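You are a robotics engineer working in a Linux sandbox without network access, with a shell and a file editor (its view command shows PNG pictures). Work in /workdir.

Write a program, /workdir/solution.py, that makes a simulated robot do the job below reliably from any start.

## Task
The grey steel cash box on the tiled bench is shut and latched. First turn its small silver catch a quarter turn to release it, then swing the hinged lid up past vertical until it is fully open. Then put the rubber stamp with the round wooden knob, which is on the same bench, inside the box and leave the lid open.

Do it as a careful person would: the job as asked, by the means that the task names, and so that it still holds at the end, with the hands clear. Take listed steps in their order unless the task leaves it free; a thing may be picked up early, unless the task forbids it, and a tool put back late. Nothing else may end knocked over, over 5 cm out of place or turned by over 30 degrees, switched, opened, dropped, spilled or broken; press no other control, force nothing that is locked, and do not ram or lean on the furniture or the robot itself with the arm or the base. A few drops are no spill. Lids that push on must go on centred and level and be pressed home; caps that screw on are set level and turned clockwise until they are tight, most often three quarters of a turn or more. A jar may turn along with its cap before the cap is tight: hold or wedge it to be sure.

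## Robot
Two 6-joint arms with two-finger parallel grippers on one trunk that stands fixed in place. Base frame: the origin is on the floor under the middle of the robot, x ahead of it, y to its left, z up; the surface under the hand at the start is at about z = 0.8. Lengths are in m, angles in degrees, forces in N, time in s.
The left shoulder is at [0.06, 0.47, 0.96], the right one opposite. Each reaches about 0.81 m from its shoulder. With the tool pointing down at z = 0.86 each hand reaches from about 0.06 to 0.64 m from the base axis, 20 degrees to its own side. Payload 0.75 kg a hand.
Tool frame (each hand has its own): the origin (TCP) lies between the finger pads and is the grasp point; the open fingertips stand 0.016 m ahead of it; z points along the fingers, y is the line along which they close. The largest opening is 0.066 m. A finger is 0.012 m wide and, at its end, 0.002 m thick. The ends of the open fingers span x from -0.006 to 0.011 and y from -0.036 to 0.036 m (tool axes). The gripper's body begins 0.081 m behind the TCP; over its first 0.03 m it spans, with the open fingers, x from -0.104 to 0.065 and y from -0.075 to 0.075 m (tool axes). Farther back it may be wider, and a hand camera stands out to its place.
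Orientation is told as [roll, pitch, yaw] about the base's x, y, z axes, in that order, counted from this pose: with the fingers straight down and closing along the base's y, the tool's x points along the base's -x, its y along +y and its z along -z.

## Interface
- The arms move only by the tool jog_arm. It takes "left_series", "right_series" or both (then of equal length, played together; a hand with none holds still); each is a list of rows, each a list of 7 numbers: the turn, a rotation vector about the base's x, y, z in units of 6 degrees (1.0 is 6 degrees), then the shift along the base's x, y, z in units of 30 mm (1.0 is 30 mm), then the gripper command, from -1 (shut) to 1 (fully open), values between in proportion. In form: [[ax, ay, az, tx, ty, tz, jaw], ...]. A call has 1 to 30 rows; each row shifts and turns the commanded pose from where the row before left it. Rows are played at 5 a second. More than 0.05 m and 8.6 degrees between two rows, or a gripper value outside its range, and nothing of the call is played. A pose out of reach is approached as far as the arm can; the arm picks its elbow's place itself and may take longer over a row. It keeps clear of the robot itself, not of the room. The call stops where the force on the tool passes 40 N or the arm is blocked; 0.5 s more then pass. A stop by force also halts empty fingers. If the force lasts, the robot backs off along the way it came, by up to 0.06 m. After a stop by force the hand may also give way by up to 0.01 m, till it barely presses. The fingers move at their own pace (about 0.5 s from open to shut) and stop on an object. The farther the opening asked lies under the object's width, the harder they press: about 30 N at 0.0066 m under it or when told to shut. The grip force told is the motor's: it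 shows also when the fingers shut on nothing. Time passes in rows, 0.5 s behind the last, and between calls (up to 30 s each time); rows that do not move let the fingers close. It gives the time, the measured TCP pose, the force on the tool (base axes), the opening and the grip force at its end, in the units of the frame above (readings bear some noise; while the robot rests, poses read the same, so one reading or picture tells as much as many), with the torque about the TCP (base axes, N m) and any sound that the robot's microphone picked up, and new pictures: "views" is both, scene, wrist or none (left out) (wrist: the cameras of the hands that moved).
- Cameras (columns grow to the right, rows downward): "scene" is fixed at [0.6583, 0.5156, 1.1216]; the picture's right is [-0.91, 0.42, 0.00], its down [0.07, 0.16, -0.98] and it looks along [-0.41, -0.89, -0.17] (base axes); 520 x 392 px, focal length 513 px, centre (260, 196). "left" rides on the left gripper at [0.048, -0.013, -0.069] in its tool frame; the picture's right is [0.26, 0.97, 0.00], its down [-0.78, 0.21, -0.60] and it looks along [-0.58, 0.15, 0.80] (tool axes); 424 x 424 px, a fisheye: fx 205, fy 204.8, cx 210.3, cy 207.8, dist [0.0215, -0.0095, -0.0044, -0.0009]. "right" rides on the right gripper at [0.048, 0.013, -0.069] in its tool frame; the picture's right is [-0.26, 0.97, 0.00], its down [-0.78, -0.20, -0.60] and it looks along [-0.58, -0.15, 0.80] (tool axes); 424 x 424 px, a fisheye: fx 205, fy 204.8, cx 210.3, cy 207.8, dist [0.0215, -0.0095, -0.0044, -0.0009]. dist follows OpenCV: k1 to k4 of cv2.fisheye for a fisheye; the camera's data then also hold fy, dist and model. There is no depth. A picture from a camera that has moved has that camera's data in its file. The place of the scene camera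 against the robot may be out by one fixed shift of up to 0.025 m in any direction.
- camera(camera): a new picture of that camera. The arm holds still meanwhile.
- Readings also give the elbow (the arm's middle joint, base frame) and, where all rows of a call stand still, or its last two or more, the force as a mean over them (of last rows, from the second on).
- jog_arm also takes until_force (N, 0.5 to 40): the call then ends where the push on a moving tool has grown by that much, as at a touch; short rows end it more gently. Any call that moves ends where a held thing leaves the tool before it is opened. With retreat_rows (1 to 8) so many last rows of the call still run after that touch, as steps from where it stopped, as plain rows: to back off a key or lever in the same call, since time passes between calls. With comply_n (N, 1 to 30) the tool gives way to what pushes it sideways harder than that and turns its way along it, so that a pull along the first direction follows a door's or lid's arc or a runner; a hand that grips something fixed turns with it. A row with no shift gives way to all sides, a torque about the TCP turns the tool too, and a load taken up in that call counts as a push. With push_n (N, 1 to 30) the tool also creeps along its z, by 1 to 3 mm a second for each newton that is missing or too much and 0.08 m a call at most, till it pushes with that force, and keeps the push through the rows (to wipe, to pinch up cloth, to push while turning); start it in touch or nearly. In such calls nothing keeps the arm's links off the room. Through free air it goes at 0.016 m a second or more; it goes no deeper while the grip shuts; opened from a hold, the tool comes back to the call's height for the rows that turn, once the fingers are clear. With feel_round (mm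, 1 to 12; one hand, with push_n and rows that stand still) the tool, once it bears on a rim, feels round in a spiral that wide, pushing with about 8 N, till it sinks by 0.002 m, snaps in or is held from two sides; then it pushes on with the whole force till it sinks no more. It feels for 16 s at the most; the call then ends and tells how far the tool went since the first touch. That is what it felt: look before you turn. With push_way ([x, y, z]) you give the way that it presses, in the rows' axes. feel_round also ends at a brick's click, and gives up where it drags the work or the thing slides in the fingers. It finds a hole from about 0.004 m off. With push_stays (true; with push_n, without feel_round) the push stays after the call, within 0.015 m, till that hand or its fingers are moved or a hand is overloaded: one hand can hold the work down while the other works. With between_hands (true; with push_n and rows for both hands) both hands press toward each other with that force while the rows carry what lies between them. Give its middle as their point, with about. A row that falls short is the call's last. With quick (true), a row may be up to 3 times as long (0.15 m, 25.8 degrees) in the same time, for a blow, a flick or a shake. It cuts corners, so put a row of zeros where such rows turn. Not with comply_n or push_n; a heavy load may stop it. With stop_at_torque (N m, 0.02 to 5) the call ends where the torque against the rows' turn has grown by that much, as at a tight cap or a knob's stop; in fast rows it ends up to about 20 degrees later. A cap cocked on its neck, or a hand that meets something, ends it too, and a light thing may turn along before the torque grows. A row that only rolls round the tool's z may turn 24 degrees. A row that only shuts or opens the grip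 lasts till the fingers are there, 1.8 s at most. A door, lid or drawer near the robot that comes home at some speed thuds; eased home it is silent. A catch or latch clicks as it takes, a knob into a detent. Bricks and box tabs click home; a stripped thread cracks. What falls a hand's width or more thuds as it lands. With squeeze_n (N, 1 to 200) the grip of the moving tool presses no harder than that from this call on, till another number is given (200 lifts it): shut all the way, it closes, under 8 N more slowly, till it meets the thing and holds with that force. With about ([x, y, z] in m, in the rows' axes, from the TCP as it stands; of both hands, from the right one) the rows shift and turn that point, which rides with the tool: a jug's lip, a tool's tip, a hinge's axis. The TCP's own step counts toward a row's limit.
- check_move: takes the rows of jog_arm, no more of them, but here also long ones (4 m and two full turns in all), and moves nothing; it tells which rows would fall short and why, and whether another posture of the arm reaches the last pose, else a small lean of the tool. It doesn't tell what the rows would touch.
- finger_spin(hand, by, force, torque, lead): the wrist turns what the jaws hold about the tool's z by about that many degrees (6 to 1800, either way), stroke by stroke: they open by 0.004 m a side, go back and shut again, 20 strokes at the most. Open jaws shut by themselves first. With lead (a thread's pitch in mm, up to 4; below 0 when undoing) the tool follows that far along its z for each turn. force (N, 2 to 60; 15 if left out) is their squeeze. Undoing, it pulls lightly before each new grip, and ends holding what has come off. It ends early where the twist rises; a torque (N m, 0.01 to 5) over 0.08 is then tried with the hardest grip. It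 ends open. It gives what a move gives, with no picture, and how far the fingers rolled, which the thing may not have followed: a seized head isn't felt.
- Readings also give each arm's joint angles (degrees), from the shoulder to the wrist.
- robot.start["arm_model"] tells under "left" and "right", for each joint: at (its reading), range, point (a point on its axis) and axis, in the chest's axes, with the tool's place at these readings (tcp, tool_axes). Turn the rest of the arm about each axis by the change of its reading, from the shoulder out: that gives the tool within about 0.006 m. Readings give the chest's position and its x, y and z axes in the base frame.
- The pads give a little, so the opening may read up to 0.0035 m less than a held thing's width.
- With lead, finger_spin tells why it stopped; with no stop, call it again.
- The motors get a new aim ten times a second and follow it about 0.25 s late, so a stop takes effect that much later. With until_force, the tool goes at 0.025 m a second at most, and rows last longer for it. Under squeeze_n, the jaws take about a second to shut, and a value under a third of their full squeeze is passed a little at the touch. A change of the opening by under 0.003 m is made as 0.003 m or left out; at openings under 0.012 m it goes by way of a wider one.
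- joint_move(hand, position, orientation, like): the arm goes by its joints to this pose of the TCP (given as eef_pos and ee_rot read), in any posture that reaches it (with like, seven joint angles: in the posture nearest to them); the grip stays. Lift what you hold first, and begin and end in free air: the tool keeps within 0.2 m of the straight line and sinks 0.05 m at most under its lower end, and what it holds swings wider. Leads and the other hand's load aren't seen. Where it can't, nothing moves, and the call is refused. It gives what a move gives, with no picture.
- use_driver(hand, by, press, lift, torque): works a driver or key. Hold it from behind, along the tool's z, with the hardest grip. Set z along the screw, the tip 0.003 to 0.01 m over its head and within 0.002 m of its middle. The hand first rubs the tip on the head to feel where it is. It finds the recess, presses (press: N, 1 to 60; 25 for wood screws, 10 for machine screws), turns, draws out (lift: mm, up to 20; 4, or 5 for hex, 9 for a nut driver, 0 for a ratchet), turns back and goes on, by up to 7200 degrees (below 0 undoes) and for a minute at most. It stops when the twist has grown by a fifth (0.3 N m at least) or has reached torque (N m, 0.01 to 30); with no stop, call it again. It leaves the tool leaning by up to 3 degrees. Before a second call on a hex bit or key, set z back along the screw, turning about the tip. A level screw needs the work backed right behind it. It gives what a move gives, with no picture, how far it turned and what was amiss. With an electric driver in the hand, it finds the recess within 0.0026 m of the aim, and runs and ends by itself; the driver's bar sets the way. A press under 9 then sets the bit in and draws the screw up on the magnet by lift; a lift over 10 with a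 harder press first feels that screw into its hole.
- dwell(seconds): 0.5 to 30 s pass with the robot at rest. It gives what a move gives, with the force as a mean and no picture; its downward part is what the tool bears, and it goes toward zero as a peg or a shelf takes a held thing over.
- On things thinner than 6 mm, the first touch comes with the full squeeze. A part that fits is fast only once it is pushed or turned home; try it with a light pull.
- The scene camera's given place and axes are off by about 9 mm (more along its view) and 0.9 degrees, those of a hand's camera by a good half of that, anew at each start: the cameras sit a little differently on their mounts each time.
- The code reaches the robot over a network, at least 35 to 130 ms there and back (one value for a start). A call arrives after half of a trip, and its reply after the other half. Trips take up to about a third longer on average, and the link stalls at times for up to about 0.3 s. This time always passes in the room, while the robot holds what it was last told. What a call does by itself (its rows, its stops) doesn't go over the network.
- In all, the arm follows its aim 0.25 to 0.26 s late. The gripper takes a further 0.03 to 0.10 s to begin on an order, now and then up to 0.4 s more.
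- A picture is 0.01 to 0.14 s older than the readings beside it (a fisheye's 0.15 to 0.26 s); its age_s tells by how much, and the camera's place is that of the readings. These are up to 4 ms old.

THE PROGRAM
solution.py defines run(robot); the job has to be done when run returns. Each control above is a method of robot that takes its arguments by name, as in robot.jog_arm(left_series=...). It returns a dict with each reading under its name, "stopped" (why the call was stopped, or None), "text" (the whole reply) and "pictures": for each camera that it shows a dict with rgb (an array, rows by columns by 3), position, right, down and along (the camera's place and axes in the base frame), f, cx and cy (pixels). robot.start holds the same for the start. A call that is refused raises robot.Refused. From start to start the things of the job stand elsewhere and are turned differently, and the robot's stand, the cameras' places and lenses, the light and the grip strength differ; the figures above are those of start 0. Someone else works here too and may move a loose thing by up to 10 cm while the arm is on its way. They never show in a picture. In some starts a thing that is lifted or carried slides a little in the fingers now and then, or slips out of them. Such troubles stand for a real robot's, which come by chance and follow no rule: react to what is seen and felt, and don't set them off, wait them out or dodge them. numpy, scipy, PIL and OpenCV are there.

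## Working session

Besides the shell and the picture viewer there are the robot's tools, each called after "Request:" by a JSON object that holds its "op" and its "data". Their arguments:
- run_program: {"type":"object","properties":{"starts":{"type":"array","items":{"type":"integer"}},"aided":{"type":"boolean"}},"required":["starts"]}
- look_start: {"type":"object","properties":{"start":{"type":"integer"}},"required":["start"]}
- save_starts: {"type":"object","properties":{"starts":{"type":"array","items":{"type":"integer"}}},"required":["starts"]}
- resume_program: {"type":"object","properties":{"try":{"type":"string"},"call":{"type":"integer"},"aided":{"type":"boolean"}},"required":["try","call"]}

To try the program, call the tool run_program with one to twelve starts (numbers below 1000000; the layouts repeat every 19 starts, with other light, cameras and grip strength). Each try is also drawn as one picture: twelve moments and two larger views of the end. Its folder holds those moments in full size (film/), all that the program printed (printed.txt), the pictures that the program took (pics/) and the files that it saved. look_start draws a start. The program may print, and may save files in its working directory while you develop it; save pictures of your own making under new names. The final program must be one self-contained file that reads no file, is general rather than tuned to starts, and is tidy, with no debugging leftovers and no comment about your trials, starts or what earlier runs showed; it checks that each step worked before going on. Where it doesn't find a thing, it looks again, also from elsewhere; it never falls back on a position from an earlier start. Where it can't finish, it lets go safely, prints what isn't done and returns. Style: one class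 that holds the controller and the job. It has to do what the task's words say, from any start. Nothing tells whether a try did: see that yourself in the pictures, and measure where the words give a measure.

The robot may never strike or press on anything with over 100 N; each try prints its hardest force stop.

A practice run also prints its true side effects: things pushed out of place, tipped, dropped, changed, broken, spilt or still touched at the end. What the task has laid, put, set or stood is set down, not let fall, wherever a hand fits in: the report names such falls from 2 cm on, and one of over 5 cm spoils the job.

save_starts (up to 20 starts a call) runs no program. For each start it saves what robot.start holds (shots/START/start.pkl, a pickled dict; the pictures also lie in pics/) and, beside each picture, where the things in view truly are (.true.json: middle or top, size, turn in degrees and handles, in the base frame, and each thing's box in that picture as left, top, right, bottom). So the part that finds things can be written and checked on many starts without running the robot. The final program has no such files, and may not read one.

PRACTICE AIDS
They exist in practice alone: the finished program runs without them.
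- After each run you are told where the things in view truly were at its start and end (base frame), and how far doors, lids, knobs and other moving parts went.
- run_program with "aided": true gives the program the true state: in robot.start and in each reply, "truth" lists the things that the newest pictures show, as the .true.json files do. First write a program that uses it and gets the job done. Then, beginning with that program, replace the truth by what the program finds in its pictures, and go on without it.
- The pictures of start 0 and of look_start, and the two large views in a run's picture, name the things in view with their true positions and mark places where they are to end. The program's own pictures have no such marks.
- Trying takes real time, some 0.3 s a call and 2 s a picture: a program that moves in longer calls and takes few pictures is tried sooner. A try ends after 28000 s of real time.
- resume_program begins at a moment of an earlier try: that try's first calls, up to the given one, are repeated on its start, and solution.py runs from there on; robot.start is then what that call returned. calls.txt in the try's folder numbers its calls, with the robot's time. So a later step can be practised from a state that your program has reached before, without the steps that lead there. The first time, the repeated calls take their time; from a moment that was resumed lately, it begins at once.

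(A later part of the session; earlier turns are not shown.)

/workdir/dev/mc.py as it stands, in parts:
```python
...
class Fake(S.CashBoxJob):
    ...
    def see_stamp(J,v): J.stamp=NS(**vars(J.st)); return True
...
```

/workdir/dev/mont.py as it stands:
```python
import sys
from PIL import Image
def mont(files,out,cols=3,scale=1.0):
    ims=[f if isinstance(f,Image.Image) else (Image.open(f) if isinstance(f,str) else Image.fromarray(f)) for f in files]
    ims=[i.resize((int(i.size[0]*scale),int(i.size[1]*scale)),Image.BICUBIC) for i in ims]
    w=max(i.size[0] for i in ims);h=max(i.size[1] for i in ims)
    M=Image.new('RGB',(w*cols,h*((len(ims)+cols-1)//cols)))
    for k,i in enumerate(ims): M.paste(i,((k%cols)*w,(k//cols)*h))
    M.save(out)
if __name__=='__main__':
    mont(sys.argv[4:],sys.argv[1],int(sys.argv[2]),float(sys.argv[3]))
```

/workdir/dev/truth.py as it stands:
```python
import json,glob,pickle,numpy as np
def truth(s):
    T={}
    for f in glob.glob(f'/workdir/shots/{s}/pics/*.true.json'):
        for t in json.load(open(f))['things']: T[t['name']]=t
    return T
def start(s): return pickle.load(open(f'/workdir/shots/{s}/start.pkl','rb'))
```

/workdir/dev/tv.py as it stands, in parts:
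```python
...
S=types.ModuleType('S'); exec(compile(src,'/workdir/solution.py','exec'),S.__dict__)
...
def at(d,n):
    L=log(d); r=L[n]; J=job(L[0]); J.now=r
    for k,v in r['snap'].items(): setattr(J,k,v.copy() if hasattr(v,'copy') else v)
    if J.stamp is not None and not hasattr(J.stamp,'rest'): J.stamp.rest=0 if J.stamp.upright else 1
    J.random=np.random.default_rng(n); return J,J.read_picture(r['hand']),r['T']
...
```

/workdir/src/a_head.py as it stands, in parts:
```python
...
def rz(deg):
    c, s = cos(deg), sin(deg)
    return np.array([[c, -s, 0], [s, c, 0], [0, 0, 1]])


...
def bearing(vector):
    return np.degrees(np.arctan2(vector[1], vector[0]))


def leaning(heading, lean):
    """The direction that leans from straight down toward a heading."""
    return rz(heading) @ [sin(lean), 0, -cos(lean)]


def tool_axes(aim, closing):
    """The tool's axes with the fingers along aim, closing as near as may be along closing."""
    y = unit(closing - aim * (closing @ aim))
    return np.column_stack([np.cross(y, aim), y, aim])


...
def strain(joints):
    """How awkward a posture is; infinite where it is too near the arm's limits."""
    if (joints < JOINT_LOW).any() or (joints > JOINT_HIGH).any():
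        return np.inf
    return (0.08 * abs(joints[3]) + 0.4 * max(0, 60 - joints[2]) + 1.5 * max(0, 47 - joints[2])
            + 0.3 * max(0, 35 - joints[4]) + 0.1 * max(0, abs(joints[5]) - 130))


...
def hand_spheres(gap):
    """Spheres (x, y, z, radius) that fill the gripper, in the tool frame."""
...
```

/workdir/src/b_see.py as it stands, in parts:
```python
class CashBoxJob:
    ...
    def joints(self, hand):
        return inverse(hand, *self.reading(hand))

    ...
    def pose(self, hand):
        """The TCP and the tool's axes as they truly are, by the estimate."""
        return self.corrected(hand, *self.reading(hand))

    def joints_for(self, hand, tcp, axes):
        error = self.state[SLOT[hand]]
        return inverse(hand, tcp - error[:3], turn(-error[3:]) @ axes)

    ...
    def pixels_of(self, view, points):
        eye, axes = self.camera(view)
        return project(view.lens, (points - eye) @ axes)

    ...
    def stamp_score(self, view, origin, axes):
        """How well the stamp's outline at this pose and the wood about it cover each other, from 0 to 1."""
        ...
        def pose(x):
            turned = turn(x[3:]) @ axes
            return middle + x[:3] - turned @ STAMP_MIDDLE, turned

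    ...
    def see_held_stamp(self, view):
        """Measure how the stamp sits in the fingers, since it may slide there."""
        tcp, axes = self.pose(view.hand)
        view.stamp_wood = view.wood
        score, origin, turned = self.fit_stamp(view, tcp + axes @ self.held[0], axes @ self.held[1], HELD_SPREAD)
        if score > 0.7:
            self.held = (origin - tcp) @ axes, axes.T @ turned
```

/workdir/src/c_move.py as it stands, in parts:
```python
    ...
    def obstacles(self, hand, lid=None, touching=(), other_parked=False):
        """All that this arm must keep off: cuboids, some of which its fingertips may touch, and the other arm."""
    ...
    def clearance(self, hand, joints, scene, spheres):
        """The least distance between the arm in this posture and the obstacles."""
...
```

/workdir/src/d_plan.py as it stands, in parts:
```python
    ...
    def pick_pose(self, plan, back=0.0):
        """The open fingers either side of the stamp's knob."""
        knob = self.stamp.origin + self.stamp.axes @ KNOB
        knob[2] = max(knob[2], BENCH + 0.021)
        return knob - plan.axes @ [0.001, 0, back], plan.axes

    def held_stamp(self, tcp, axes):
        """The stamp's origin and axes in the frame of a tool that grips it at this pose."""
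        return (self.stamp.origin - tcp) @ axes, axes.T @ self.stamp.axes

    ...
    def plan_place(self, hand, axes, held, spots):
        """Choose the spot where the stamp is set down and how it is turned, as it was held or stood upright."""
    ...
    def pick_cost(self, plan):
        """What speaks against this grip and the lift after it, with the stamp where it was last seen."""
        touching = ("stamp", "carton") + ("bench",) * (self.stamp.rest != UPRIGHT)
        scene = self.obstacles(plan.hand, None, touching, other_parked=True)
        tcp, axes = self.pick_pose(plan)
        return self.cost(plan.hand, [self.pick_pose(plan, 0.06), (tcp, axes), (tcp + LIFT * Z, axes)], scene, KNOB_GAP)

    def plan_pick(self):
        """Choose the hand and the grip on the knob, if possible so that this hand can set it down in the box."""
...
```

View /workdir/runs/025_start34/film.png

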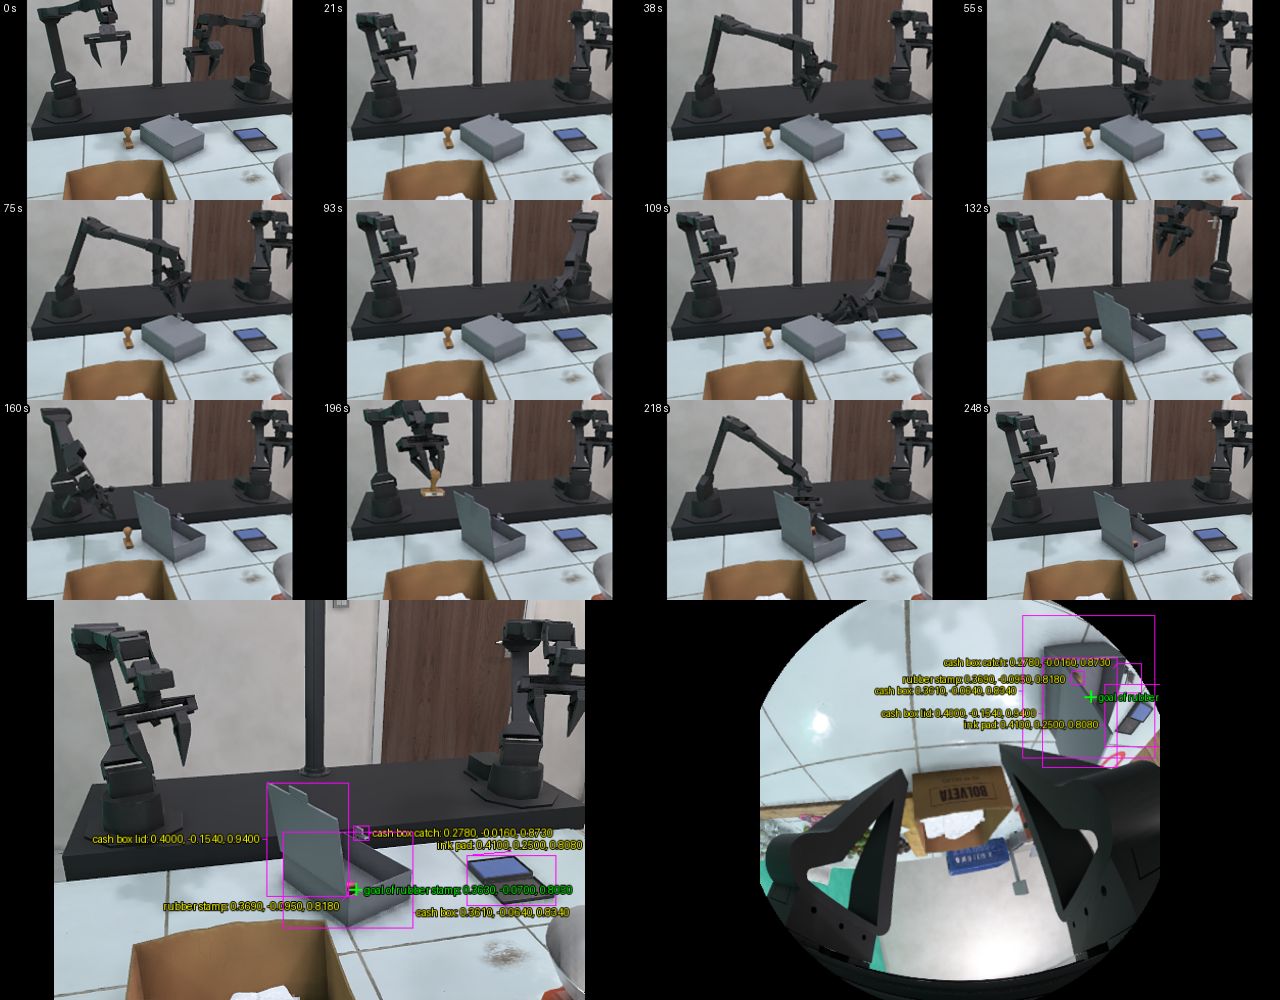

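```bash
cd /workdir && grep -n "" runs/025_start34/calls.txt | sed -n '118,132p' | cut -c1-400; cat dev/vs.py; sed -n '/^plan_pick/,$p' runs/025_start110/out.txt | grep -v "^    " | cut -c1-200
```

```text
from tv import *
ims=[]; sc=float(sys.argv[1])
for a in sys.argv[2:]:
    d,n=a.split(':'); J,v,T=at(d,int(n)); ok=J.see_stamp(v); print(a,ok,J.stamp and (J.stamp.origin.round(3),J.stamp.rest),T['rubber stamp']['centre'])
    im=cv2.resize((np.clip(v.colour*250,0,255)).astype(np.uint8),None,fx=sc,fy=sc,interpolation=cv2.INTER_CUBIC)
    c=np.array([212,212.])*sc
    if J.stamp is not None:
        for hl in S.STAMP_HULLS: cv2.polylines(im,[cv2.convexHull(((J.pixels_of(v,J.stamp.origin+hl@J.stamp.axes.T)+.5)*sc).astype(np.int32))],True,(0,0,255),1)
        c=(J.pixels_of(v,J.stamp.origin+J.stamp.axes@S.STAMP_MIDDLE)+.5)*sc
    m=cv2.resize(v.stamp_wood.astype(np.uint8),im.shape[1::-1],interpolation=cv2.INTER_NEAREST); cv2.drawContours(im,cv2.findContours(m,cv2.RETR_LIST,cv2.CHAIN_APPROX_NONE)[0],-1,(255,0,255),1)
    ims.append(cv2.getRectSubPix(im,(min(500,int(424*sc)),)*2,tuple(map(float,c if sc>1.2 else np.array([212,212.])*sc))))
mont(ims,'/workdir/pics/a.png',3,1)
plan_pick
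 -> {'hand': 'right', 'kind': ('right', 40, -1, True)} 1.4
pick_stamp
   settle [-1.7, -0.1, 0.8] [0.2, 0.3, 0.1]
  # 20 see_stamp True [318.1, -244.0, 836.2] 0 0.92 err [-11.9, -9.0, -2.8]
   settle [-0.2, -0.1, -0.3] [0.0, 0.1, -0.0]
  # 21 see_stamp True [317.9, -244.0, 835.6] 0 0.91 err [-12.1, -9.0, -3.4]
plan_pick
 -> {'hand': 'right', 'kind': ('right', 40, -1, True)} 1.3
pick_stamp
   settle [-0.3, 0.2, 0.5] [0.1, 0.2, 0.1]
  # 22 see_stamp True [315.0, -241.7, 834.8] 0 0.93 err [-15.0, -6.7, -4.2]
   settle [-0.1, 0.0, 0.2] [0.0, 0.0, 0.0]
  # 23 see_stamp True [315.2, -242.1, 835.5] 0 0.92 err [-14.8, -7.1, -3.5]
plan_pick
 -> {'hand': 'right', 'kind': ('right', 40, -1, True)} 1.2
pick_stamp
   settle [-1.0, -0.4, -0.3] [-0.2, 0.3, 0.2]
  # 24 see_stamp True [313.7, -238.7, 834.8] 0 0.92 err [-16.3, -3.7, -4.2]
   settle [0.3, 0.1, 0.4] [0.0, -0.1, 0.0]
  # 25 see_stamp True [313.6, -239.1, 836.2] 0 0.92 err [-16.4, -4.1, -2.8]
plan_pick
 -> {'hand': 'right', 'kind': ('right', 40, -1, True)} 1.4
pick_stamp
   settle [2.0, -0.8, 1.6] [-0.3, -0.6, -0.2]
  # 26 see_stamp True [312.9, -235.5, 834.8] 0 0.92 err [-17.1, -0.5, -4.2]
   settle [0.3, 0.0, 0.3] [0.0, -0.1, 0.0]
  # 27 see_stamp True [313.0, -236.5, 836.2] 0 0.92 err [-17.0, -1.5, -2.8]
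plan_pick
 -> {'hand': 'right', 'kind': ('right', 40, -1, True)} 1.4
pick_stamp
   settle [-0.1, 0.5, -1.0] [-0.1, -0.2, 0.0]
  # 28 see_stamp True [313.0, -236.4, 835.5] 0 0.91 err [-17.0, -1.4, -3.5]
   settle [-1.8, 0.4, 0.1] [0.3, 0.3, 0.2]
  # 29 see_stamp True [314.4, -234.0, 836.2] 0 0.94 err [-15.6, 1.0, -2.8]
   settle [0.1, 0.3, 0.6] [-0.4, -0.3, -0.1]
  # 30 see_stamp True [313.3, -236.4, 834.8] 0 0.91 err [-16.7, -1.4, -4.2]
plan_pick
 -> {'hand': 'right', 'kind': ('right', 40, -1, True)} 1.4
pick_stamp
   settle [-1.0, -1.2, -0.1] [0.0, 0.5, 0.0]
  # 31 see_stamp True [313.1, -235.6, 835.5] 0 0.92 err [-16.9, -0.6, -3.5]
   settle [0.3, 0.0, 0.4] [-0.0, -0.1, -0.1]
  # 32 see_stamp True [313.2, -236.1, 835.5] 0 0.92 err [-16.8, -1.1, -3.5]
plan_pick
 -> {'hand': 'right', 'kind': ('right', 40, -1, True)} 1.4
pick_stamp
   settle [-0.4, -0.9, 0.3] [-0.4, -0.2, 0.4]
  # 33 see_stamp True [314.1, -233.4, 836.2] 0 0.93 err [-15.9, 1.6, -2.8]
   settle [0.7, 0.2, 0.3] [0.1, -0.1, 0.0]
  # 34 see_stamp True [314.4, -232.8, 834.8] 0 0.93 err [-15.6, 2.2, -4.2]
plan_pick
 -> {'hand': 'right', 'kind': ('right', 50, 1, True)} 0.9
pick_stamp
   settle [1.0, 0.3, 2.0] [0.4, -0.4, -0.1]
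  # 35 see_stamp True [314.7, -239.6, 832.9] 0 0.76 err [-15.3, -4.6, -6.1]
   settle [-1.0, -1.2, -2.1] [-0.2, 0.6, 0.3]
  # 36 see_stamp True [313.0, -237.2, 832.6] 0 0.77 err [-17.0, -2.2, -6.4]
   settle [1.9, 1.2, 1.0] [-0.3, -0.5, -0.5]
  # 37 see_stamp True [314.5, -234.9, 832.7] 0 0.8 err [-15.5, 0.1, -6.3]
   settle [0.1, -0.8, 0.1] [0.2, -0.2, -0.0]
  # 38 see_stamp True [315.7, -235.1, 834.9] 0 0.8 err [-14.3, -0.1, -4.1]
   settle [-1.1, -1.0, -0.2] [0.0, -0.3, -0.0]
  # 39 held 0.77 [-0.9, 0.0, 1.1] tilt 1.7
carry_stamp right
   settle [2.0, 0.2, 1.1] [0.0, -0.4, -0.3]
  # 40 held 0.76 [-1.9, -0.4, 2.3] tilt 1.4
  # 40 see_box True lid 102 [0.68, 0.68, 28] [372.7, -69.8] 117 err [12.4, 2.5] 2.4 arm [-2.1, -1.1, -2.8] [2.1, 1.6, -2.2] 0.0
   settle [-1.6, 0.1, -1.5] [-0.1, 0.2, 0.3]
  # 41 held 0.76 [-2.8, -0.9, 3.5] tilt 6.4
  # 41 see_box False lid 102 [0.53, 0.53, 31] [372.7, -69.8] 117 arm [-2.1, -1.1, -2.8] [2.1, 1.6, -2.2] 0.0
   settle [0.2, 0.3, 0.1] [0.1, 0.0, -0.0]
  # 42 see_box False lid 102 [0.51, 0.51, 32] [372.7, -69.8] 117 arm [-2.1, -1.1, -2.8] [2.1, 1.6, -2.2] 0.0
find_box right
  # 43 see_box True lid 102 [0.71, 0.73, 158] [365.6, -69.1] 115 err [5.2, 3.3] 0.2 arm [1.9, -1.7, 0.0] [5.1, 3.5, -0.3] 0.0
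   settle [-0.8, 1.5, 0.7] [0.1, 0.1, 0.4]
  # 44 held 0.79 [-2.5, -1.4, 3.1] tilt 31.1
  # 44 see_box True lid 102 [0.89, 0.9, 89] [365.4, -69.2] 115 err [5.0, 3.2] 0.1 arm [1.3, -1.0, -2.1] [4.7, 3.9, -1.2] 0.0
set_down right
   settle [1.1, -2.5, -0.7] [0.1, -0.4, -0.4]
   settle [-0.5, -0.1, 2.0] [0.1, -0.4, -0.4]
   settle [3.4, 2.2, -0.0] [0.6, -0.1, 0.3]
check_lid
  # 46 measure lid 100 true 100.0
  # 46 see_box True lid 100 [0.91, 0.91, 180] [365.0, -69.7] 115 err [4.7, 2.7] 0.3 arm [0.7, 3.0, 4.9] [-1.6, 1.2, 2.4] 0.0
  # 46 see_stamp True [380.1, -96.5, 813.0] 1 0.66 err [7.1, -0.5, -5.0]
let_go
```

```bash
cd /workdir && sed -n '/^carry_stamp/,$p' runs/025_start110/out.txt | cut -c1-230
```

```text
carry_stamp right
    240.1 r 30  [579.5, -202.9, 1219.4] F [1.7, -0.2, 6.0] -0.04 gap 0.0278 32.7 c/l [90.0, 100.0] [0.358, -0.067, 0.834] 115.0 0 st [0.598, -0.222, 1.214] 61  
    246.7 r 30  [351.0, -37.3, 962.0] F [0.8, 4.0, 6.7] -0.23 gap 0.0278 32.7 c/l [90.0, 100.0] [0.358, -0.067, 0.834] 115.0 0 st [0.34, -0.04, 0.935] 19  
    248.3 r 5  [414.4, -70.6, 945.2] F [-0.1, 1.9, 4.9] -0.27 gap 0.0278 33.4 c/l [90.0, 100.0] [0.358, -0.067, 0.834] 115.0 0 st [0.408, -0.079, 0.914] 6  
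    249.6 r 3  [415.3, -70.6, 958.5] F [7.6, 17.6, -2.9] -0.29 gap 0.0278 33.0 c/l [90.0, 100.0] [0.358, -0.067, 0.834] 115.0 0 st [0.41, -0.078, 0.928] 6  
   settle [2.0, 0.2, 1.1] [0.0, -0.4, -0.3]
    250.5 r 1  [415.3, -70.7, 958.6] F [6.8, 16.6, -4.1] -0.25 gap 0.0278 33.1 c/l [90.0, 100.0] [0.358, -0.067, 0.834] 115.0 0 st [0.41, -0.078, 0.928] 6  
  # 40 held 0.76 [-1.9, -0.4, 2.3] tilt 1.4
  # 40 see_box True lid 102 [0.68, 0.68, 28] [372.7, -69.8] 117 err [12.4, 2.5] 2.4 arm [-2.1, -1.1, -2.8] [2.1, 1.6, -2.2] 0.0
    252.9 r 2  [422.7, -62.5, 959.4] F [-9.7, -14.9, 0.3] -0.29 gap 0.0278 33.0 c/l [90.0, 100.0] [0.358, -0.067, 0.834] 115.0 0 st [0.418, -0.071, 0.929] 5  
   settle [-1.6, 0.1, -1.5] [-0.1, 0.2, 0.3]
    253.8 r 1  [422.9, -62.3, 959.6] F [-9.0, -15.3, 0.1] -0.26 gap 0.0278 32.9 c/l [90.0, 100.0] [0.358, -0.067, 0.834] 115.0 0 st [0.418, -0.071, 0.929] 5  
  # 41 held 0.76 [-2.8, -0.9, 3.5] tilt 6.4
  # 41 see_box False lid 102 [0.53, 0.53, 31] [372.7, -69.8] 117 arm [-2.1, -1.1, -2.8] [2.1, 1.6, -2.2] 0.0
    256.1 r 2  [423.1, -62.0, 959.7] F [-7.5, -11.6, 0.5] -0.21 gap 0.0278 33.1 c/l [90.0, 100.0] [0.358, -0.067, 0.834] 115.0 0 st [0.418, -0.07, 0.929] 5  
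   settle [0.2, 0.3, 0.1] [0.1, 0.0, -0.0]
    256.9 r 1  [423.3, -61.9, 959.7] F [-6.7, -11.5, 1.5] -0.23 gap 0.0278 33.2 c/l [90.0, 100.0] [0.358, -0.067, 0.834] 115.0 0 st [0.418, -0.07, 0.929] 5  
  # 42 see_box False lid 102 [0.51, 0.51, 32] [372.7, -69.8] 117 arm [-2.1, -1.1, -2.8] [2.1, 1.6, -2.2] 0.0
find_box right
    262.9 r 20  [330.7, -142.8, 1137.2] F [-0.5, 2.2, -9.8] -0.02 gap 0.0278 33.6 c/l [90.0, 100.0] [0.358, -0.067, 0.834] 115.0 0 st [0.317, -0.15, 1.12] 31  
    264.1 r 3  [330.3, -144.3, 1129.9] F [12.8, 13.9, 10.1] -0.03 gap 0.0278 32.7 c/l [90.0, 100.0] [0.358, -0.067, 0.834] 115.0 0 st [0.317, -0.152, 1.113] 30  
    265.0 r 1  [330.2, -144.4, 1129.8] F [11.4, 13.0, 10.2] -0.04 gap 0.0278 32.8 c/l [90.0, 100.0] [0.358, -0.067, 0.834] 115.0 0 st [0.317, -0.152, 1.113] 30  
  # 43 see_box True lid 102 [0.71, 0.73, 158] [365.6, -69.1] 115 err [5.2, 3.3] 0.2 arm [1.9, -1.7, 0.0] [5.1, 3.5, -0.3] 0.0
    271.2 r 21  [371.9, -77.9, 954.0] F [-10.6, -21.9, -3.7] 0.14 gap 0.0278 32.7 c/l [90.0, 100.0] [0.358, -0.067, 0.834] 115.0 0 st [0.361, -0.072, 0.928] 26  
    272.2 r 2  [374.6, -75.5, 962.1] F [11.3, 22.7, 0.7] -0.12 gap 0.0278 32.6 c/l [90.0, 100.0] [0.358, -0.067, 0.834] 115.0 0 st [0.364, -0.068, 0.937] 28  
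   settle [-0.8, 1.5, 0.7] [0.1, 0.1, 0.4]
    273.0 r 1  [374.7, -75.2, 962.1] F [11.6, 24.7, 0.9] -0.1 gap 0.0278 32.8 c/l [90.0, 100.0] [0.358, -0.067, 0.834] 115.0 0 st [0.364, -0.068, 0.937] 28  
  # 44 held 0.79 [-2.5, -1.4, 3.1] tilt 31.1
  # 44 see_box True lid 102 [0.89, 0.9, 89] [365.4, -69.2] 115 err [5.0, 3.2] 0.1 arm [1.3, -1.0, -2.1] [4.7, 3.9, -1.2] 0.0
    274.1 r 1  [374.7, -75.3, 962.2] F [11.3, 22.5, 0.5] -0.15 gap 0.0278 32.6 c/l [90.0, 100.0] [0.358, -0.067, 0.834] 115.0 0 st [0.364, -0.068, 0.937] 28  
set_down right
    276.2 r 7  [376.1, -80.2, 892.3] F [1.6, 3.7, 6.2] -0.17 gap 0.0278 33.8 c/l [90.0, 100.0] [0.358, -0.067, 0.834] 115.0 0 st [0.365, -0.074, 0.867] 27  
   settle [1.1, -2.5, -0.7] [0.1, -0.4, -0.4]
    277.4 r 3  [374.6, -78.5, 869.4] F [-1.0, -1.6, 10.2] -0.11 gap 0.0278 33.4 c/l [90.0, 100.0] [0.358, -0.067, 0.834] 115.0 0 st [0.363, -0.073, 0.845] 28  
    278.5 r 2  [376.5, -76.7, 869.5] F [-5.2, -9.0, 9.7] -0.22 gap 0.0278 32.7 c/l [90.0, 100.0] [0.358, -0.067, 0.834] 115.0 0 st [0.365, -0.071, 0.845] 27  
    279.5 r 2  [374.5, -77.8, 868.0] F [-2.3, -4.2, 9.9] 0.27 gap 0.0277 32.6 c/l [90.0, 100.0] [0.358, -0.067, 0.834] 115.0 0 st [0.364, -0.072, 0.844] 28  
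   settle [-0.5, -0.1, 2.0] [0.1, -0.4, -0.4]
    281.1 r 4  [371.5, -80.2, 858.0] F [-0.1, -0.6, 3.8] 0.1 gap 0.0517 0.0 c/l [90.0, 100.0] [0.358, -0.067, 0.834] 115.0 0 st [0.373, -0.096, 0.818] 89  
    283.0 r 6  [359.5, -61.7, 913.6] F [-0.4, -1.2, -8.5] 0.12 gap 0.0517 0.1 c/l [90.0, 100.0] [0.358, -0.067, 0.834] 115.0 0 st [0.373, -0.096, 0.818] 89  
   settle [3.4, 2.2, -0.0] [0.6, -0.1, 0.3]
check_lid
    289.8 r 30  [347.2, -278.6, 1089.6] F [11.9, 10.1, 7.3] -0.05 gap 0.0517 0.1 c/l [90.0, 100.0] [0.358, -0.067, 0.834] 115.0 0 st [0.373, -0.096, 0.818] 89  
    292.6 r 11  [306.0, -378.3, 1073.7] F [11.3, 5.5, 8.6] -0.01 gap 0.0517 0.1 c/l [90.0, 100.0] [0.358, -0.067, 0.834] 115.0 0 st [0.373, -0.096, 0.818] 89  
    294.1 r 4  [305.2, -382.1, 1058.7] F [12.3, 1.4, 7.4] 0.04 gap 0.0517 0.1 c/l [90.0, 100.0] [0.358, -0.067, 0.834] 115.0 0 st [0.373, -0.096, 0.818] 89  
    299.1 l 22  [302.8, 65.4, 1117.4] F [-8.5, 13.6, -9.0] 0.0 gap 0.0499 0.1 c/l [90.0, 100.0] [0.358, -0.067, 0.834] 115.0 0 st [0.373, -0.096, 0.818] 89  
    299.9 l 1  [302.9, 65.2, 1117.6] F [-7.3, 13.6, -9.0] 0.04 gap 0.0499 0.0 c/l [90.0, 100.0] [0.358, -0.067, 0.834] 115.0 0 st [0.373, -0.096, 0.818] 89  
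  # 46 measure lid 100 true 100.0
  # 46 see_box True lid 100 [0.91, 0.91, 180] [365.0, -69.7] 115 err [4.7, 2.7] 0.3 arm [0.7, 3.0, 4.9] [-1.6, 1.2, 2.4] 0.0
  # 46 see_stamp True [380.1, -96.5, 813.0] 1 0.66 err [7.1, -0.5, -5.0]
let_go
    305.6 l 22  [303.4, 382.7, 1074.0] F [8.0, -3.7, 7.1] -0.05 gap 0.0499 0.1 c/l [90.0, 100.0] [0.358, -0.067, 0.834] 115.0 0 st [0.373, -0.096, 0.818] 89  
```

```bash
cd /workdir && cat > dev/vh.py <<'EOF'
from tv import *
ims=[]
for a in sys.argv[1:]:
    d,n=a.split(':'); J,v,T=at(d,int(n)); J.see_held_stamp(v); sc=1.2
    im=cv2.resize((np.clip(v.colour*230,0,255)).astype(np.uint8),None,fx=sc,fy=sc,interpolation=cv2.INTER_CUBIC)
    tcp,ax=J.pose(v.hand); o,A=tcp+ax@J.held[0],ax@J.held[1]
    for hl in S.STAMP_HULLS: cv2.polylines(im,[cv2.convexHull(((J.pixels_of(v,o+hl@A.T)+.5)*sc).astype(np.int32))],True,(0,0,255),1)
    m=cv2.resize(v.wood.astype(np.uint8),im.shape[1::-1],interpolation=cv2.INTER_NEAREST); cv2.drawContours(im,cv2.findContours(m,cv2.RETR_LIST,cv2.CHAIN_APPROX_NONE)[0],-1,(255,0,255),1)
    print(a,'tilt',np.degrees(np.arccos(A[2,2])).round(1),'true',T['rubber stamp']['tilt'],'score',round(J.stamp_score(v,o,A),2),'lean',np.degrees(np.arccos(-ax[2,2])).round(),'held up',J.held[1][:,2].round(2),'joints',J.joints(v.hand).round())
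    ims.append(im)
mont(ims,'/workdir/pics/a.png',3,1)
EOF
python dev/vh.py 025_start34:26 025_start34:27 025_start34:28 025_start110:39 025_start110:40 025_start110:44
```

```text
025_start34:26 tilt 2.1 true 2 score 0.94 lean 40.0 held up [ 0.66  0.03 -0.75] joints [ 21.   8. 120.  43.  64.  59.]
025_start34:27 tilt 1.6 true 74 score 0.51 lean 43.0 held up [ 0.66  0.03 -0.75] joints [ 69.  16.  99. -49.  61. -88.]
025_start34:28 tilt 0.4 true 77 score 0.51 lean 42.0 held up [ 0.66  0.03 -0.75] joints [ 70.  18.  96. -52.  63. -87.]
025_start110:39 tilt 1.7 true 1 score 0.78 lean 50.0 held up [-0.75  0.02 -0.66] joints [  18.   12.  120.   51.   71. -130.]
025_start110:40 tilt 1.4 true 6 score 0.76 lean 50.0 held up [-0.78  0.   -0.63] joints [ 63.  24.  91. -57.  55.  95.]
025_start110:44 tilt 31.1 true 28 score 0.79 lean 23.0 held up [-0.8  -0.04 -0.6 ] joints [ 62.  36.  59. -26.  93. 113.]
```

View /workdir/pics/a.png

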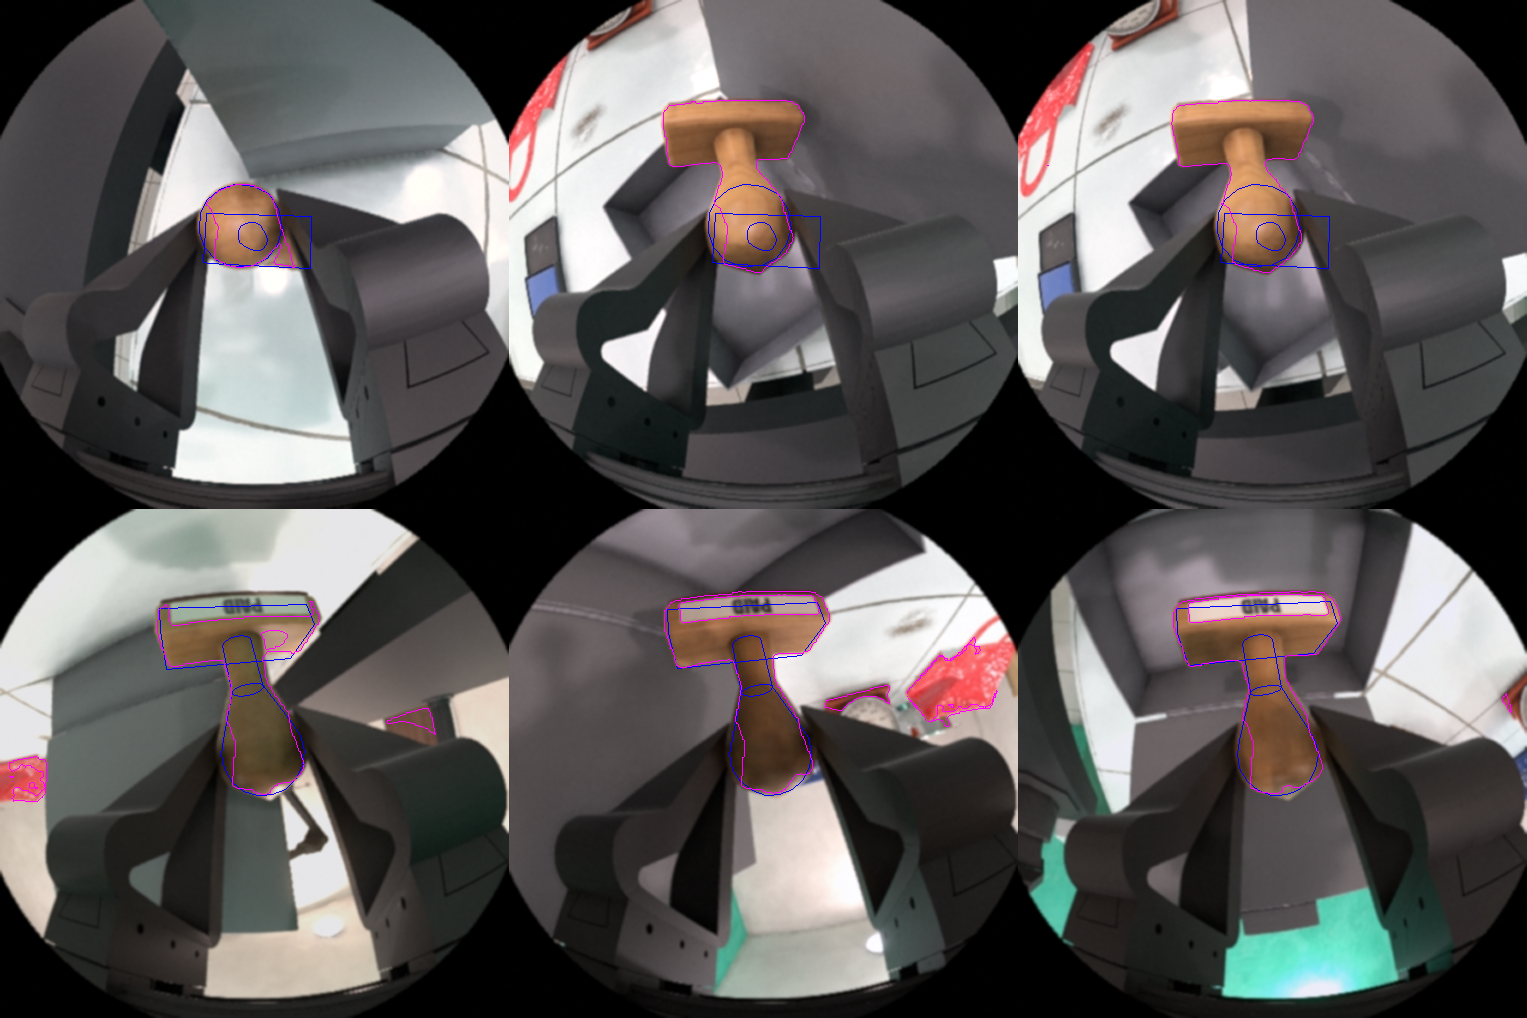

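```bash
cd /workdir && cat > dev/t20.py <<'EOF'
from tv import *
from itertools import product
np.set_printoptions(suppress=True,precision=1,linewidth=200)
d='025_start110'
def why(J,plan):
    touching=("stamp","carton"); scene=J.obstacles(plan.hand,None,touching,other_parked=True)
    tcp,axes=J.pick_pose(plan); out=[]
    for pose in [J.pick_pose(plan,0.06),(tcp,axes),(tcp+S.LIFT*S.Z,axes)]:
        q=J.joints_for(plan.hand,*pose); out.append((q.round().tolist(),round(S.strain(q),1),round(1000*J.clearance(plan.hand,q,scene,S.hand_spheres(S.KNOB_GAP)))))
    return out
for n in (19,21,23,25,27,30,32,34):
    J,v,T=at(d,n); J.see_stamp(v); J.gap['right']=S.KNOB_GAP
    if n>19: print('   old',why(J,plan))
    plan=J.plan_pick(); print(n,plan.kind,round(S.bearing(plan.axes[:,2])),J.stamp.origin*1000,round(J.pick_cost(plan),1)); print('   new',why(J,plan))
EOF
python dev/t20.py; head -5 runs/025_start34/calls.txt; cat dev/mc.py
```

```text
19 ('right', 40, -1, True) 129 [ 332.9 -247.2  795.9] 16.3
   new [([15.0, 16.0, 109.0, 35.0, 76.0, 49.0], np.float64(2.8), 51), ([20.0, 20.0, 114.0, 39.0, 66.0, 47.0], np.float64(3.1), 9), ([20.0, 14.0, 112.0, 37.0, 73.0, 52.0], np.float64(2.9), 14)]
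   old [([16.0, 14.0, 112.0, 36.0, 75.0, 49.0], np.float64(2.9), 41), ([21.0, 18.0, 117.0, 40.0, 65.0, 47.0], np.float64(3.2), 9), ([21.0, 12.0, 114.0, 38.0, 72.0, 53.0], np.float64(3.0), 4)]
21 ('right', 40, -1, True) 116 [ 316.3 -243.7  796.6] 18.9
   new [([14.0, 9.0, 120.0, 41.0, 67.0, 54.0], np.float64(3.3), 46), ([20.0, 14.0, 123.0, 47.0, 57.0, 51.0], np.float64(3.8), 7), ([20.0, 8.0, 121.0, 43.0, 64.0, 58.0], np.float64(3.5), 8)]
   old [([14.0, 9.0, 120.0, 41.0, 67.0, 54.0], np.float64(3.3), 43), ([21.0, 14.0, 124.0, 47.0, 57.0, 51.0], np.float64(3.8), 7), ([21.0, 7.0, 121.0, 43.0, 64.0, 59.0], np.float64(3.5), 5)]
23 ('right', 40, -1, True) 102 [ 314.  -242.   796.5] 21.2
   new [([13.0, 2.0, 129.0, 48.0, 57.0, 60.0], np.float64(3.8), 46), ([21.0, 10.0, 131.0, 56.0, 48.0, 55.0], np.float64(4.5), 5), ([21.0, 2.0, 128.0, 49.0, 54.0, 65.0], np.float64(4.0), 8)]
   old [([14.0, 2.0, 130.0, 48.0, 57.0, 60.0], np.float64(3.8), 43), ([21.0, 10.0, 131.0, 56.0, 47.0, 55.0], np.float64(4.5), 5), ([21.0, 2.0, 128.0, 50.0, 54.0, 66.0], np.float64(4.0), 5)]
25 ('right', 40, -1, True) 88 [ 312.6 -238.2  797.2] 21.5
   new [([15.0, -5.0, 138.0, 54.0, 47.0, 67.0], np.float64(4.4), 46), ([23.0, 6.0, 138.0, 67.0, 37.0, 58.0], np.float64(5.4), 6), ([23.0, -3.0, 135.0, 55.0, 43.0, 74.0], np.float64(4.4), 8)]
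   old [([16.0, -5.0, 138.0, 55.0, 47.0, 68.0], np.float64(4.4), 44), ([23.0, 6.0, 138.0, 68.0, 37.0, 58.0], np.float64(5.4), 6), ([23.0, -3.0, 135.0, 56.0, 43.0, 74.0], np.float64(4.4), 5)]
27 ('right', 40, -1, True) 88 [ 312.2 -235.2  797.2] 22.1
   new [([16.0, -4.0, 138.0, 54.0, 47.0, 67.0], np.float64(4.4), 44), ([23.0, 6.0, 138.0, 67.0, 38.0, 58.0], np.float64(5.4), 6), ([23.0, -3.0, 135.0, 55.0, 43.0, 74.0], np.float64(4.4), 5)]
   old [([16.0, -4.0, 138.0, 55.0, 47.0, 67.0], np.float64(4.4), 43), ([23.0, 6.0, 137.0, 68.0, 37.0, 58.0], np.float64(5.4), 6), ([23.0, -2.0, 135.0, 56.0, 43.0, 73.0], np.float64(4.5), 5)]
30 ('right', 40, -1, True) 88 [ 311.7 -235.8  795.8] 22.2
   new [([16.0, -4.0, 138.0, 55.0, 47.0, 67.0], np.float64(4.4), 43), ([23.0, 6.0, 137.0, 68.0, 37.0, 58.0], np.float64(5.4), 6), ([23.0, -2.0, 135.0, 56.0, 43.0, 73.0], np.float64(4.5), 5)]
   old [([16.0, -4.0, 138.0, 55.0, 47.0, 67.0], np.float64(4.4), 43), ([24.0, 6.0, 138.0, 67.0, 37.0, 58.0], np.float64(5.4), 6), ([24.0, -2.0, 135.0, 56.0, 43.0, 74.0], np.float64(4.4), 5)]
32 ('right', 40, -1, True) 73 [ 312.4 -235.3  796.5] 23.9
   new [([21.0, -11.0, 145.0, 61.0, 34.0, 77.0], np.float64(5.1), 45), ([28.0, 2.0, 143.0, 83.0, 26.0, 59.0], np.float64(9.2), 9), ([28.0, -7.0, 140.0, 60.0, 30.0, 84.0], np.float64(6.3), 7)]
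   old [([21.0, -10.0, 145.0, 62.0, 34.0, 77.0], np.float64(5.3), 42), ([28.0, 3.0, 143.0, 83.0, 26.0, 59.0], np.float64(9.3), 9), ([28.0, -7.0, 140.0, 61.0, 30.0, 84.0], np.float64(6.4), 5)]
34 ('right', 50, 1, True) 118 [ 313.3 -231.7  795.8] 22.0
   new [([11.0, 15.0, 118.0, 48.0, 73.0, -135.0], np.float64(4.3), 49), ([18.0, 19.0, 122.0, 55.0, 64.0, -138.0], np.float64(5.2), 5), ([18.0, 12.0, 120.0, 52.0, 70.0, -130.0], np.float64(4.2), 6)]
1 1.8 s jog_arm
2 2.6 s jog_arm
3 4.4 s jog_arm
4 5.2 s jog_arm
5 12.0 s jog_arm
from tv import *
import multiprocessing as mp, io, contextlib
from types import SimpleNamespace as NS
class Fake(S.CashBoxJob):
    def setq(J,h,q):
        p,R=S.forward(h,q)[2:]; J.now=dict(J.now); J.now[h+'_eef_pos']=p; J.now[h+'_ee_rot']=S.Rotation.from_matrix(R@np.diag([-1,1,-1.])).as_euler('xyz',degrees=True)
    def jog(J,h,rows,**k):
        g=J.gap[h]
        if g==0: g=0.028 if J.phase=='P' else 0.003
        J.now=dict(J.now); J.now[h+'_finger_gap']=g; return True
    def follow(J,h,ps,**k):
        ps=list(ps)
        if any(S.strain(np.clip(q,S.JOINT_LOW-8,S.JOINT_HIGH+8)*0+np.clip(q,S.JOINT_LOW,S.JOINT_HIGH))==np.inf or (q<S.JOINT_LOW-8).any() or (q>S.JOINT_HIGH+8).any() for q in ps): J.ev.append('lim'+J.phase)
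        if len(ps): J.setq(h,ps[-1])
        if J.held is not None: J.zmax=max([J.zmax]+[S.forward(h,q)[2][2] for q in ps])
        return True
    def travel(J,h,g):
        ok=super().travel(h,g)
        if not ok: J.ev.append('noway'+J.phase)
        return ok
    def look(J,h,calibrate=False): return NS(hand=h)
    def read_picture(J,h,calibrate=False): return NS(hand=h)
    def see_box(J,v): J.state[:3]=J.box; J.box_known=True; return True
    def see_catch(J,v): J.catch=90; return True
    def see_lid(J,v): return True
    def lid_follows(J,v): return True
    def lid_is_missing(J,v): return False
    def see_held_stamp(J,v): pass
    def see_stamp(J,v): J.stamp=NS(**vars(J.st)); return True
    def twist_wing(J,p): J.setq(p.hand,J.joints_for(p.hand,*J.catch_pose(p,98)))
    def turn_catch(J): J.phase='C'; J.ev.append('C'); super().turn_catch()
    def open_lid(J): J.phase='L'; J.ev.append('L'); super().open_lid()
    def move_stamp(J): J.phase='P'; J.ev.append('P'); super().move_stamp()
    def set_gap(J,h,g):
        if J.phase=='P' and J.gap[h]==0 and g>0:
            p,R=J.pose(h); J.st=NS(origin=p+R@J.h0[0],axes=R@J.h0[1],rest=0)
            if J.st.axes[2,2]<.95 or abs(J.st.origin[2]-.8)>.01: J.ev.append('badset')
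        r=super().set_gap(h,g)
        if J.phase=='P' and g==0: J.h0=J.held_stamp(*J.pose(h))
        return r
TR={s:truth(s) for s in range(19)}; ST={s:{k:v for k,v in start(s).items() if k!='pictures'} for s in range(19)}
def one(i):
    s=i%19; g=np.random.default_rng(i); T=TR[s]; o,B,yaw=boxframe(T); st=T['rubber stamp']; c=np.array(st['centre'])
    while True:
        a=g.uniform(0,6.283); d=g.uniform(.04,.1)*np.array([np.cos(a),np.sin(a)])*(i>=19); y=yaw+g.uniform(-10,10)*(i>=19); p=o[:2]+d
        loc=(c[:2]-p)@S.rz(y)[:2,:2]; cor=p+(np.array([[1,1],[1,-1],[-1,1],[-1,-1]])*[.0745,.1])@S.rz(y)[:2,:2].T
        if i<19 or (abs(loc)-[.0745,.1]).max()>.045 and cor[:,0].min()>.21 and cor[:,0].max()<.68: break
    J=Fake(NS(start=ST[s],Refused=KeyError)); J.ev=[]; J.zmax=0; J.phase='0'; J.box=np.r_[p,np.radians(y)]; J.st=NS(origin=np.r_[c[:2],.8],axes=S.rz(st['yaw']),rest=0)
    out=io.StringIO()
    with contextlib.redirect_stdout(out): J.run()
    return i,s,p.round(3).tolist(),round(y),c[:2].tolist(),' '.join(J.ev),out.getvalue().split('\n')[0],round(J.zmax,3)
if __name__=='__main__':
    R=mp.Pool(2).map(one,range(int(sys.argv[1]),int(sys.argv[2])),1)
    from collections import Counter
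    print(Counter((r[5][:40],r[6]) for r in R))
    print('zmax',np.percentile([r[7] for r in R],[50,75,90,100]))
    for r in R:
        if r[6] or r[5] not in('C L P','C L P P'): print(*r)
```

```bash
cd /workdir && cat > dev/t21.py <<'EOF'
from tv import *
from itertools import product
from types import SimpleNamespace as NS
np.set_printoptions(suppress=True,precision=1,linewidth=200)
d='025_start110'
J,v,T=at(d,27); J.see_stamp(v); J.gap['right']=S.KNOB_GAP; hand='right'
for org in ([.33,-.235,.8],[.313,-.235,.797]):
  J.stamp.origin=np.array(org); print(org)
  scene=J.obstacles(hand,None,("stamp","carton"),other_parked=True)
  for flip in (1,-1):
   for lean in range(20,71,10):
    row=[]
    for h in range(30,166,15):
        plan=NS(hand=hand,axes=S.tool_axes(S.leaning(h,lean),flip*S.rz(h)@S.Y)); q=J.joints_for(hand,*J.pick_pose(plan))
        row.append('%4d%s'%(1000*J.clearance(hand,q,scene,S.hand_spheres(S.KNOB_GAP)),'*' if S.strain(q)==np.inf else ' '))
    plan=NS(hand=hand,axes=S.tool_axes(S.leaning(120,lean),flip*S.rz(120)@S.Y))
    print(flip,lean,*row,round(J.plan_place(hand,plan.axes,J.held_stamp(*J.pick_pose(plan)),S.BOX_SPOTS)[1],1))
EOF
python dev/t21.py
```

```text
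[0.33, -0.235, 0.8]
1 20  -17   -27   -35   -27   -22   -23   -23   -22   -20   -22  2.9
1 30  -16*  -20*  -24*  -28   -30   -31   -29   -24   -20   -21  6.1
1 40  -14*  -13*  -11*  -10   -10    -9    -9   -10   -10   -11  15.4
1 50    0*    4*    7*    7     4     5     7     8     7     0  24.5
1 60    1*    6*    9*    7     4     4     6     9     8     4  42.5
1 70    2*    6*    8*    8*    5     5     7     9     9     5  inf
-1 20  -18   -20*  -20   -20   -16   -12   -16   -19   -20   -24  2.9
-1 30  -14*  -13*  -10*   -6    -2     1     0    -4    -8   -20  6.1
-1 40   -4*    0*    5*    8     5     5     7     8     4    -9  16.8
-1 50    0*    5*    9*    7     4     4     7     9     7     0  26.3
-1 60    0*    0*    0*    0     0     0     0     0     0     0  44.8
-1 70  -22*  -22*  -22*  -22   -22   -22   -22   -22   -22   -22  inf
[0.313, -0.235, 0.797]
1 20  -23   -33   -29   -23   -20   -17   -15   -14   -24   -21  2.9
1 30  -22*  -27*  -29*  -26   -22   -18   -13   -12   -11   -27  6.1
1 40   -8*   -8*   -8*   -9    -9   -10   -11   -12   -13   -17  15.4
1 50    4*    6*    8*    7     4     5     7     5     1    -6  24.5
1 60    4*    8*    9*    7     4     4     6     9     7     2  42.5
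1 70    4*    6*    6*    6*    5     5     6     6     6     3  inf
-1 20  -21   -18*  -12    -8   -13   -18   -21   -19   -23   -19  2.9
-1 30   -6*   -3*    0*    3     0    -3    -7   -10   -14   -26  6.1
-1 40    4*    6*    8*    8     5     5     7     4    -1   -15  16.8
-1 50    4*    7*    9*    7     4     4     7     9     6    -5  26.3
-1 60   -9*   -2*   -2*   -2    -2    -2    -2    -2    -2    -2  44.8
-1 70  -25*  -25*  -25*  -25   -25   -25   -25   -25   -25   -25  inf
```

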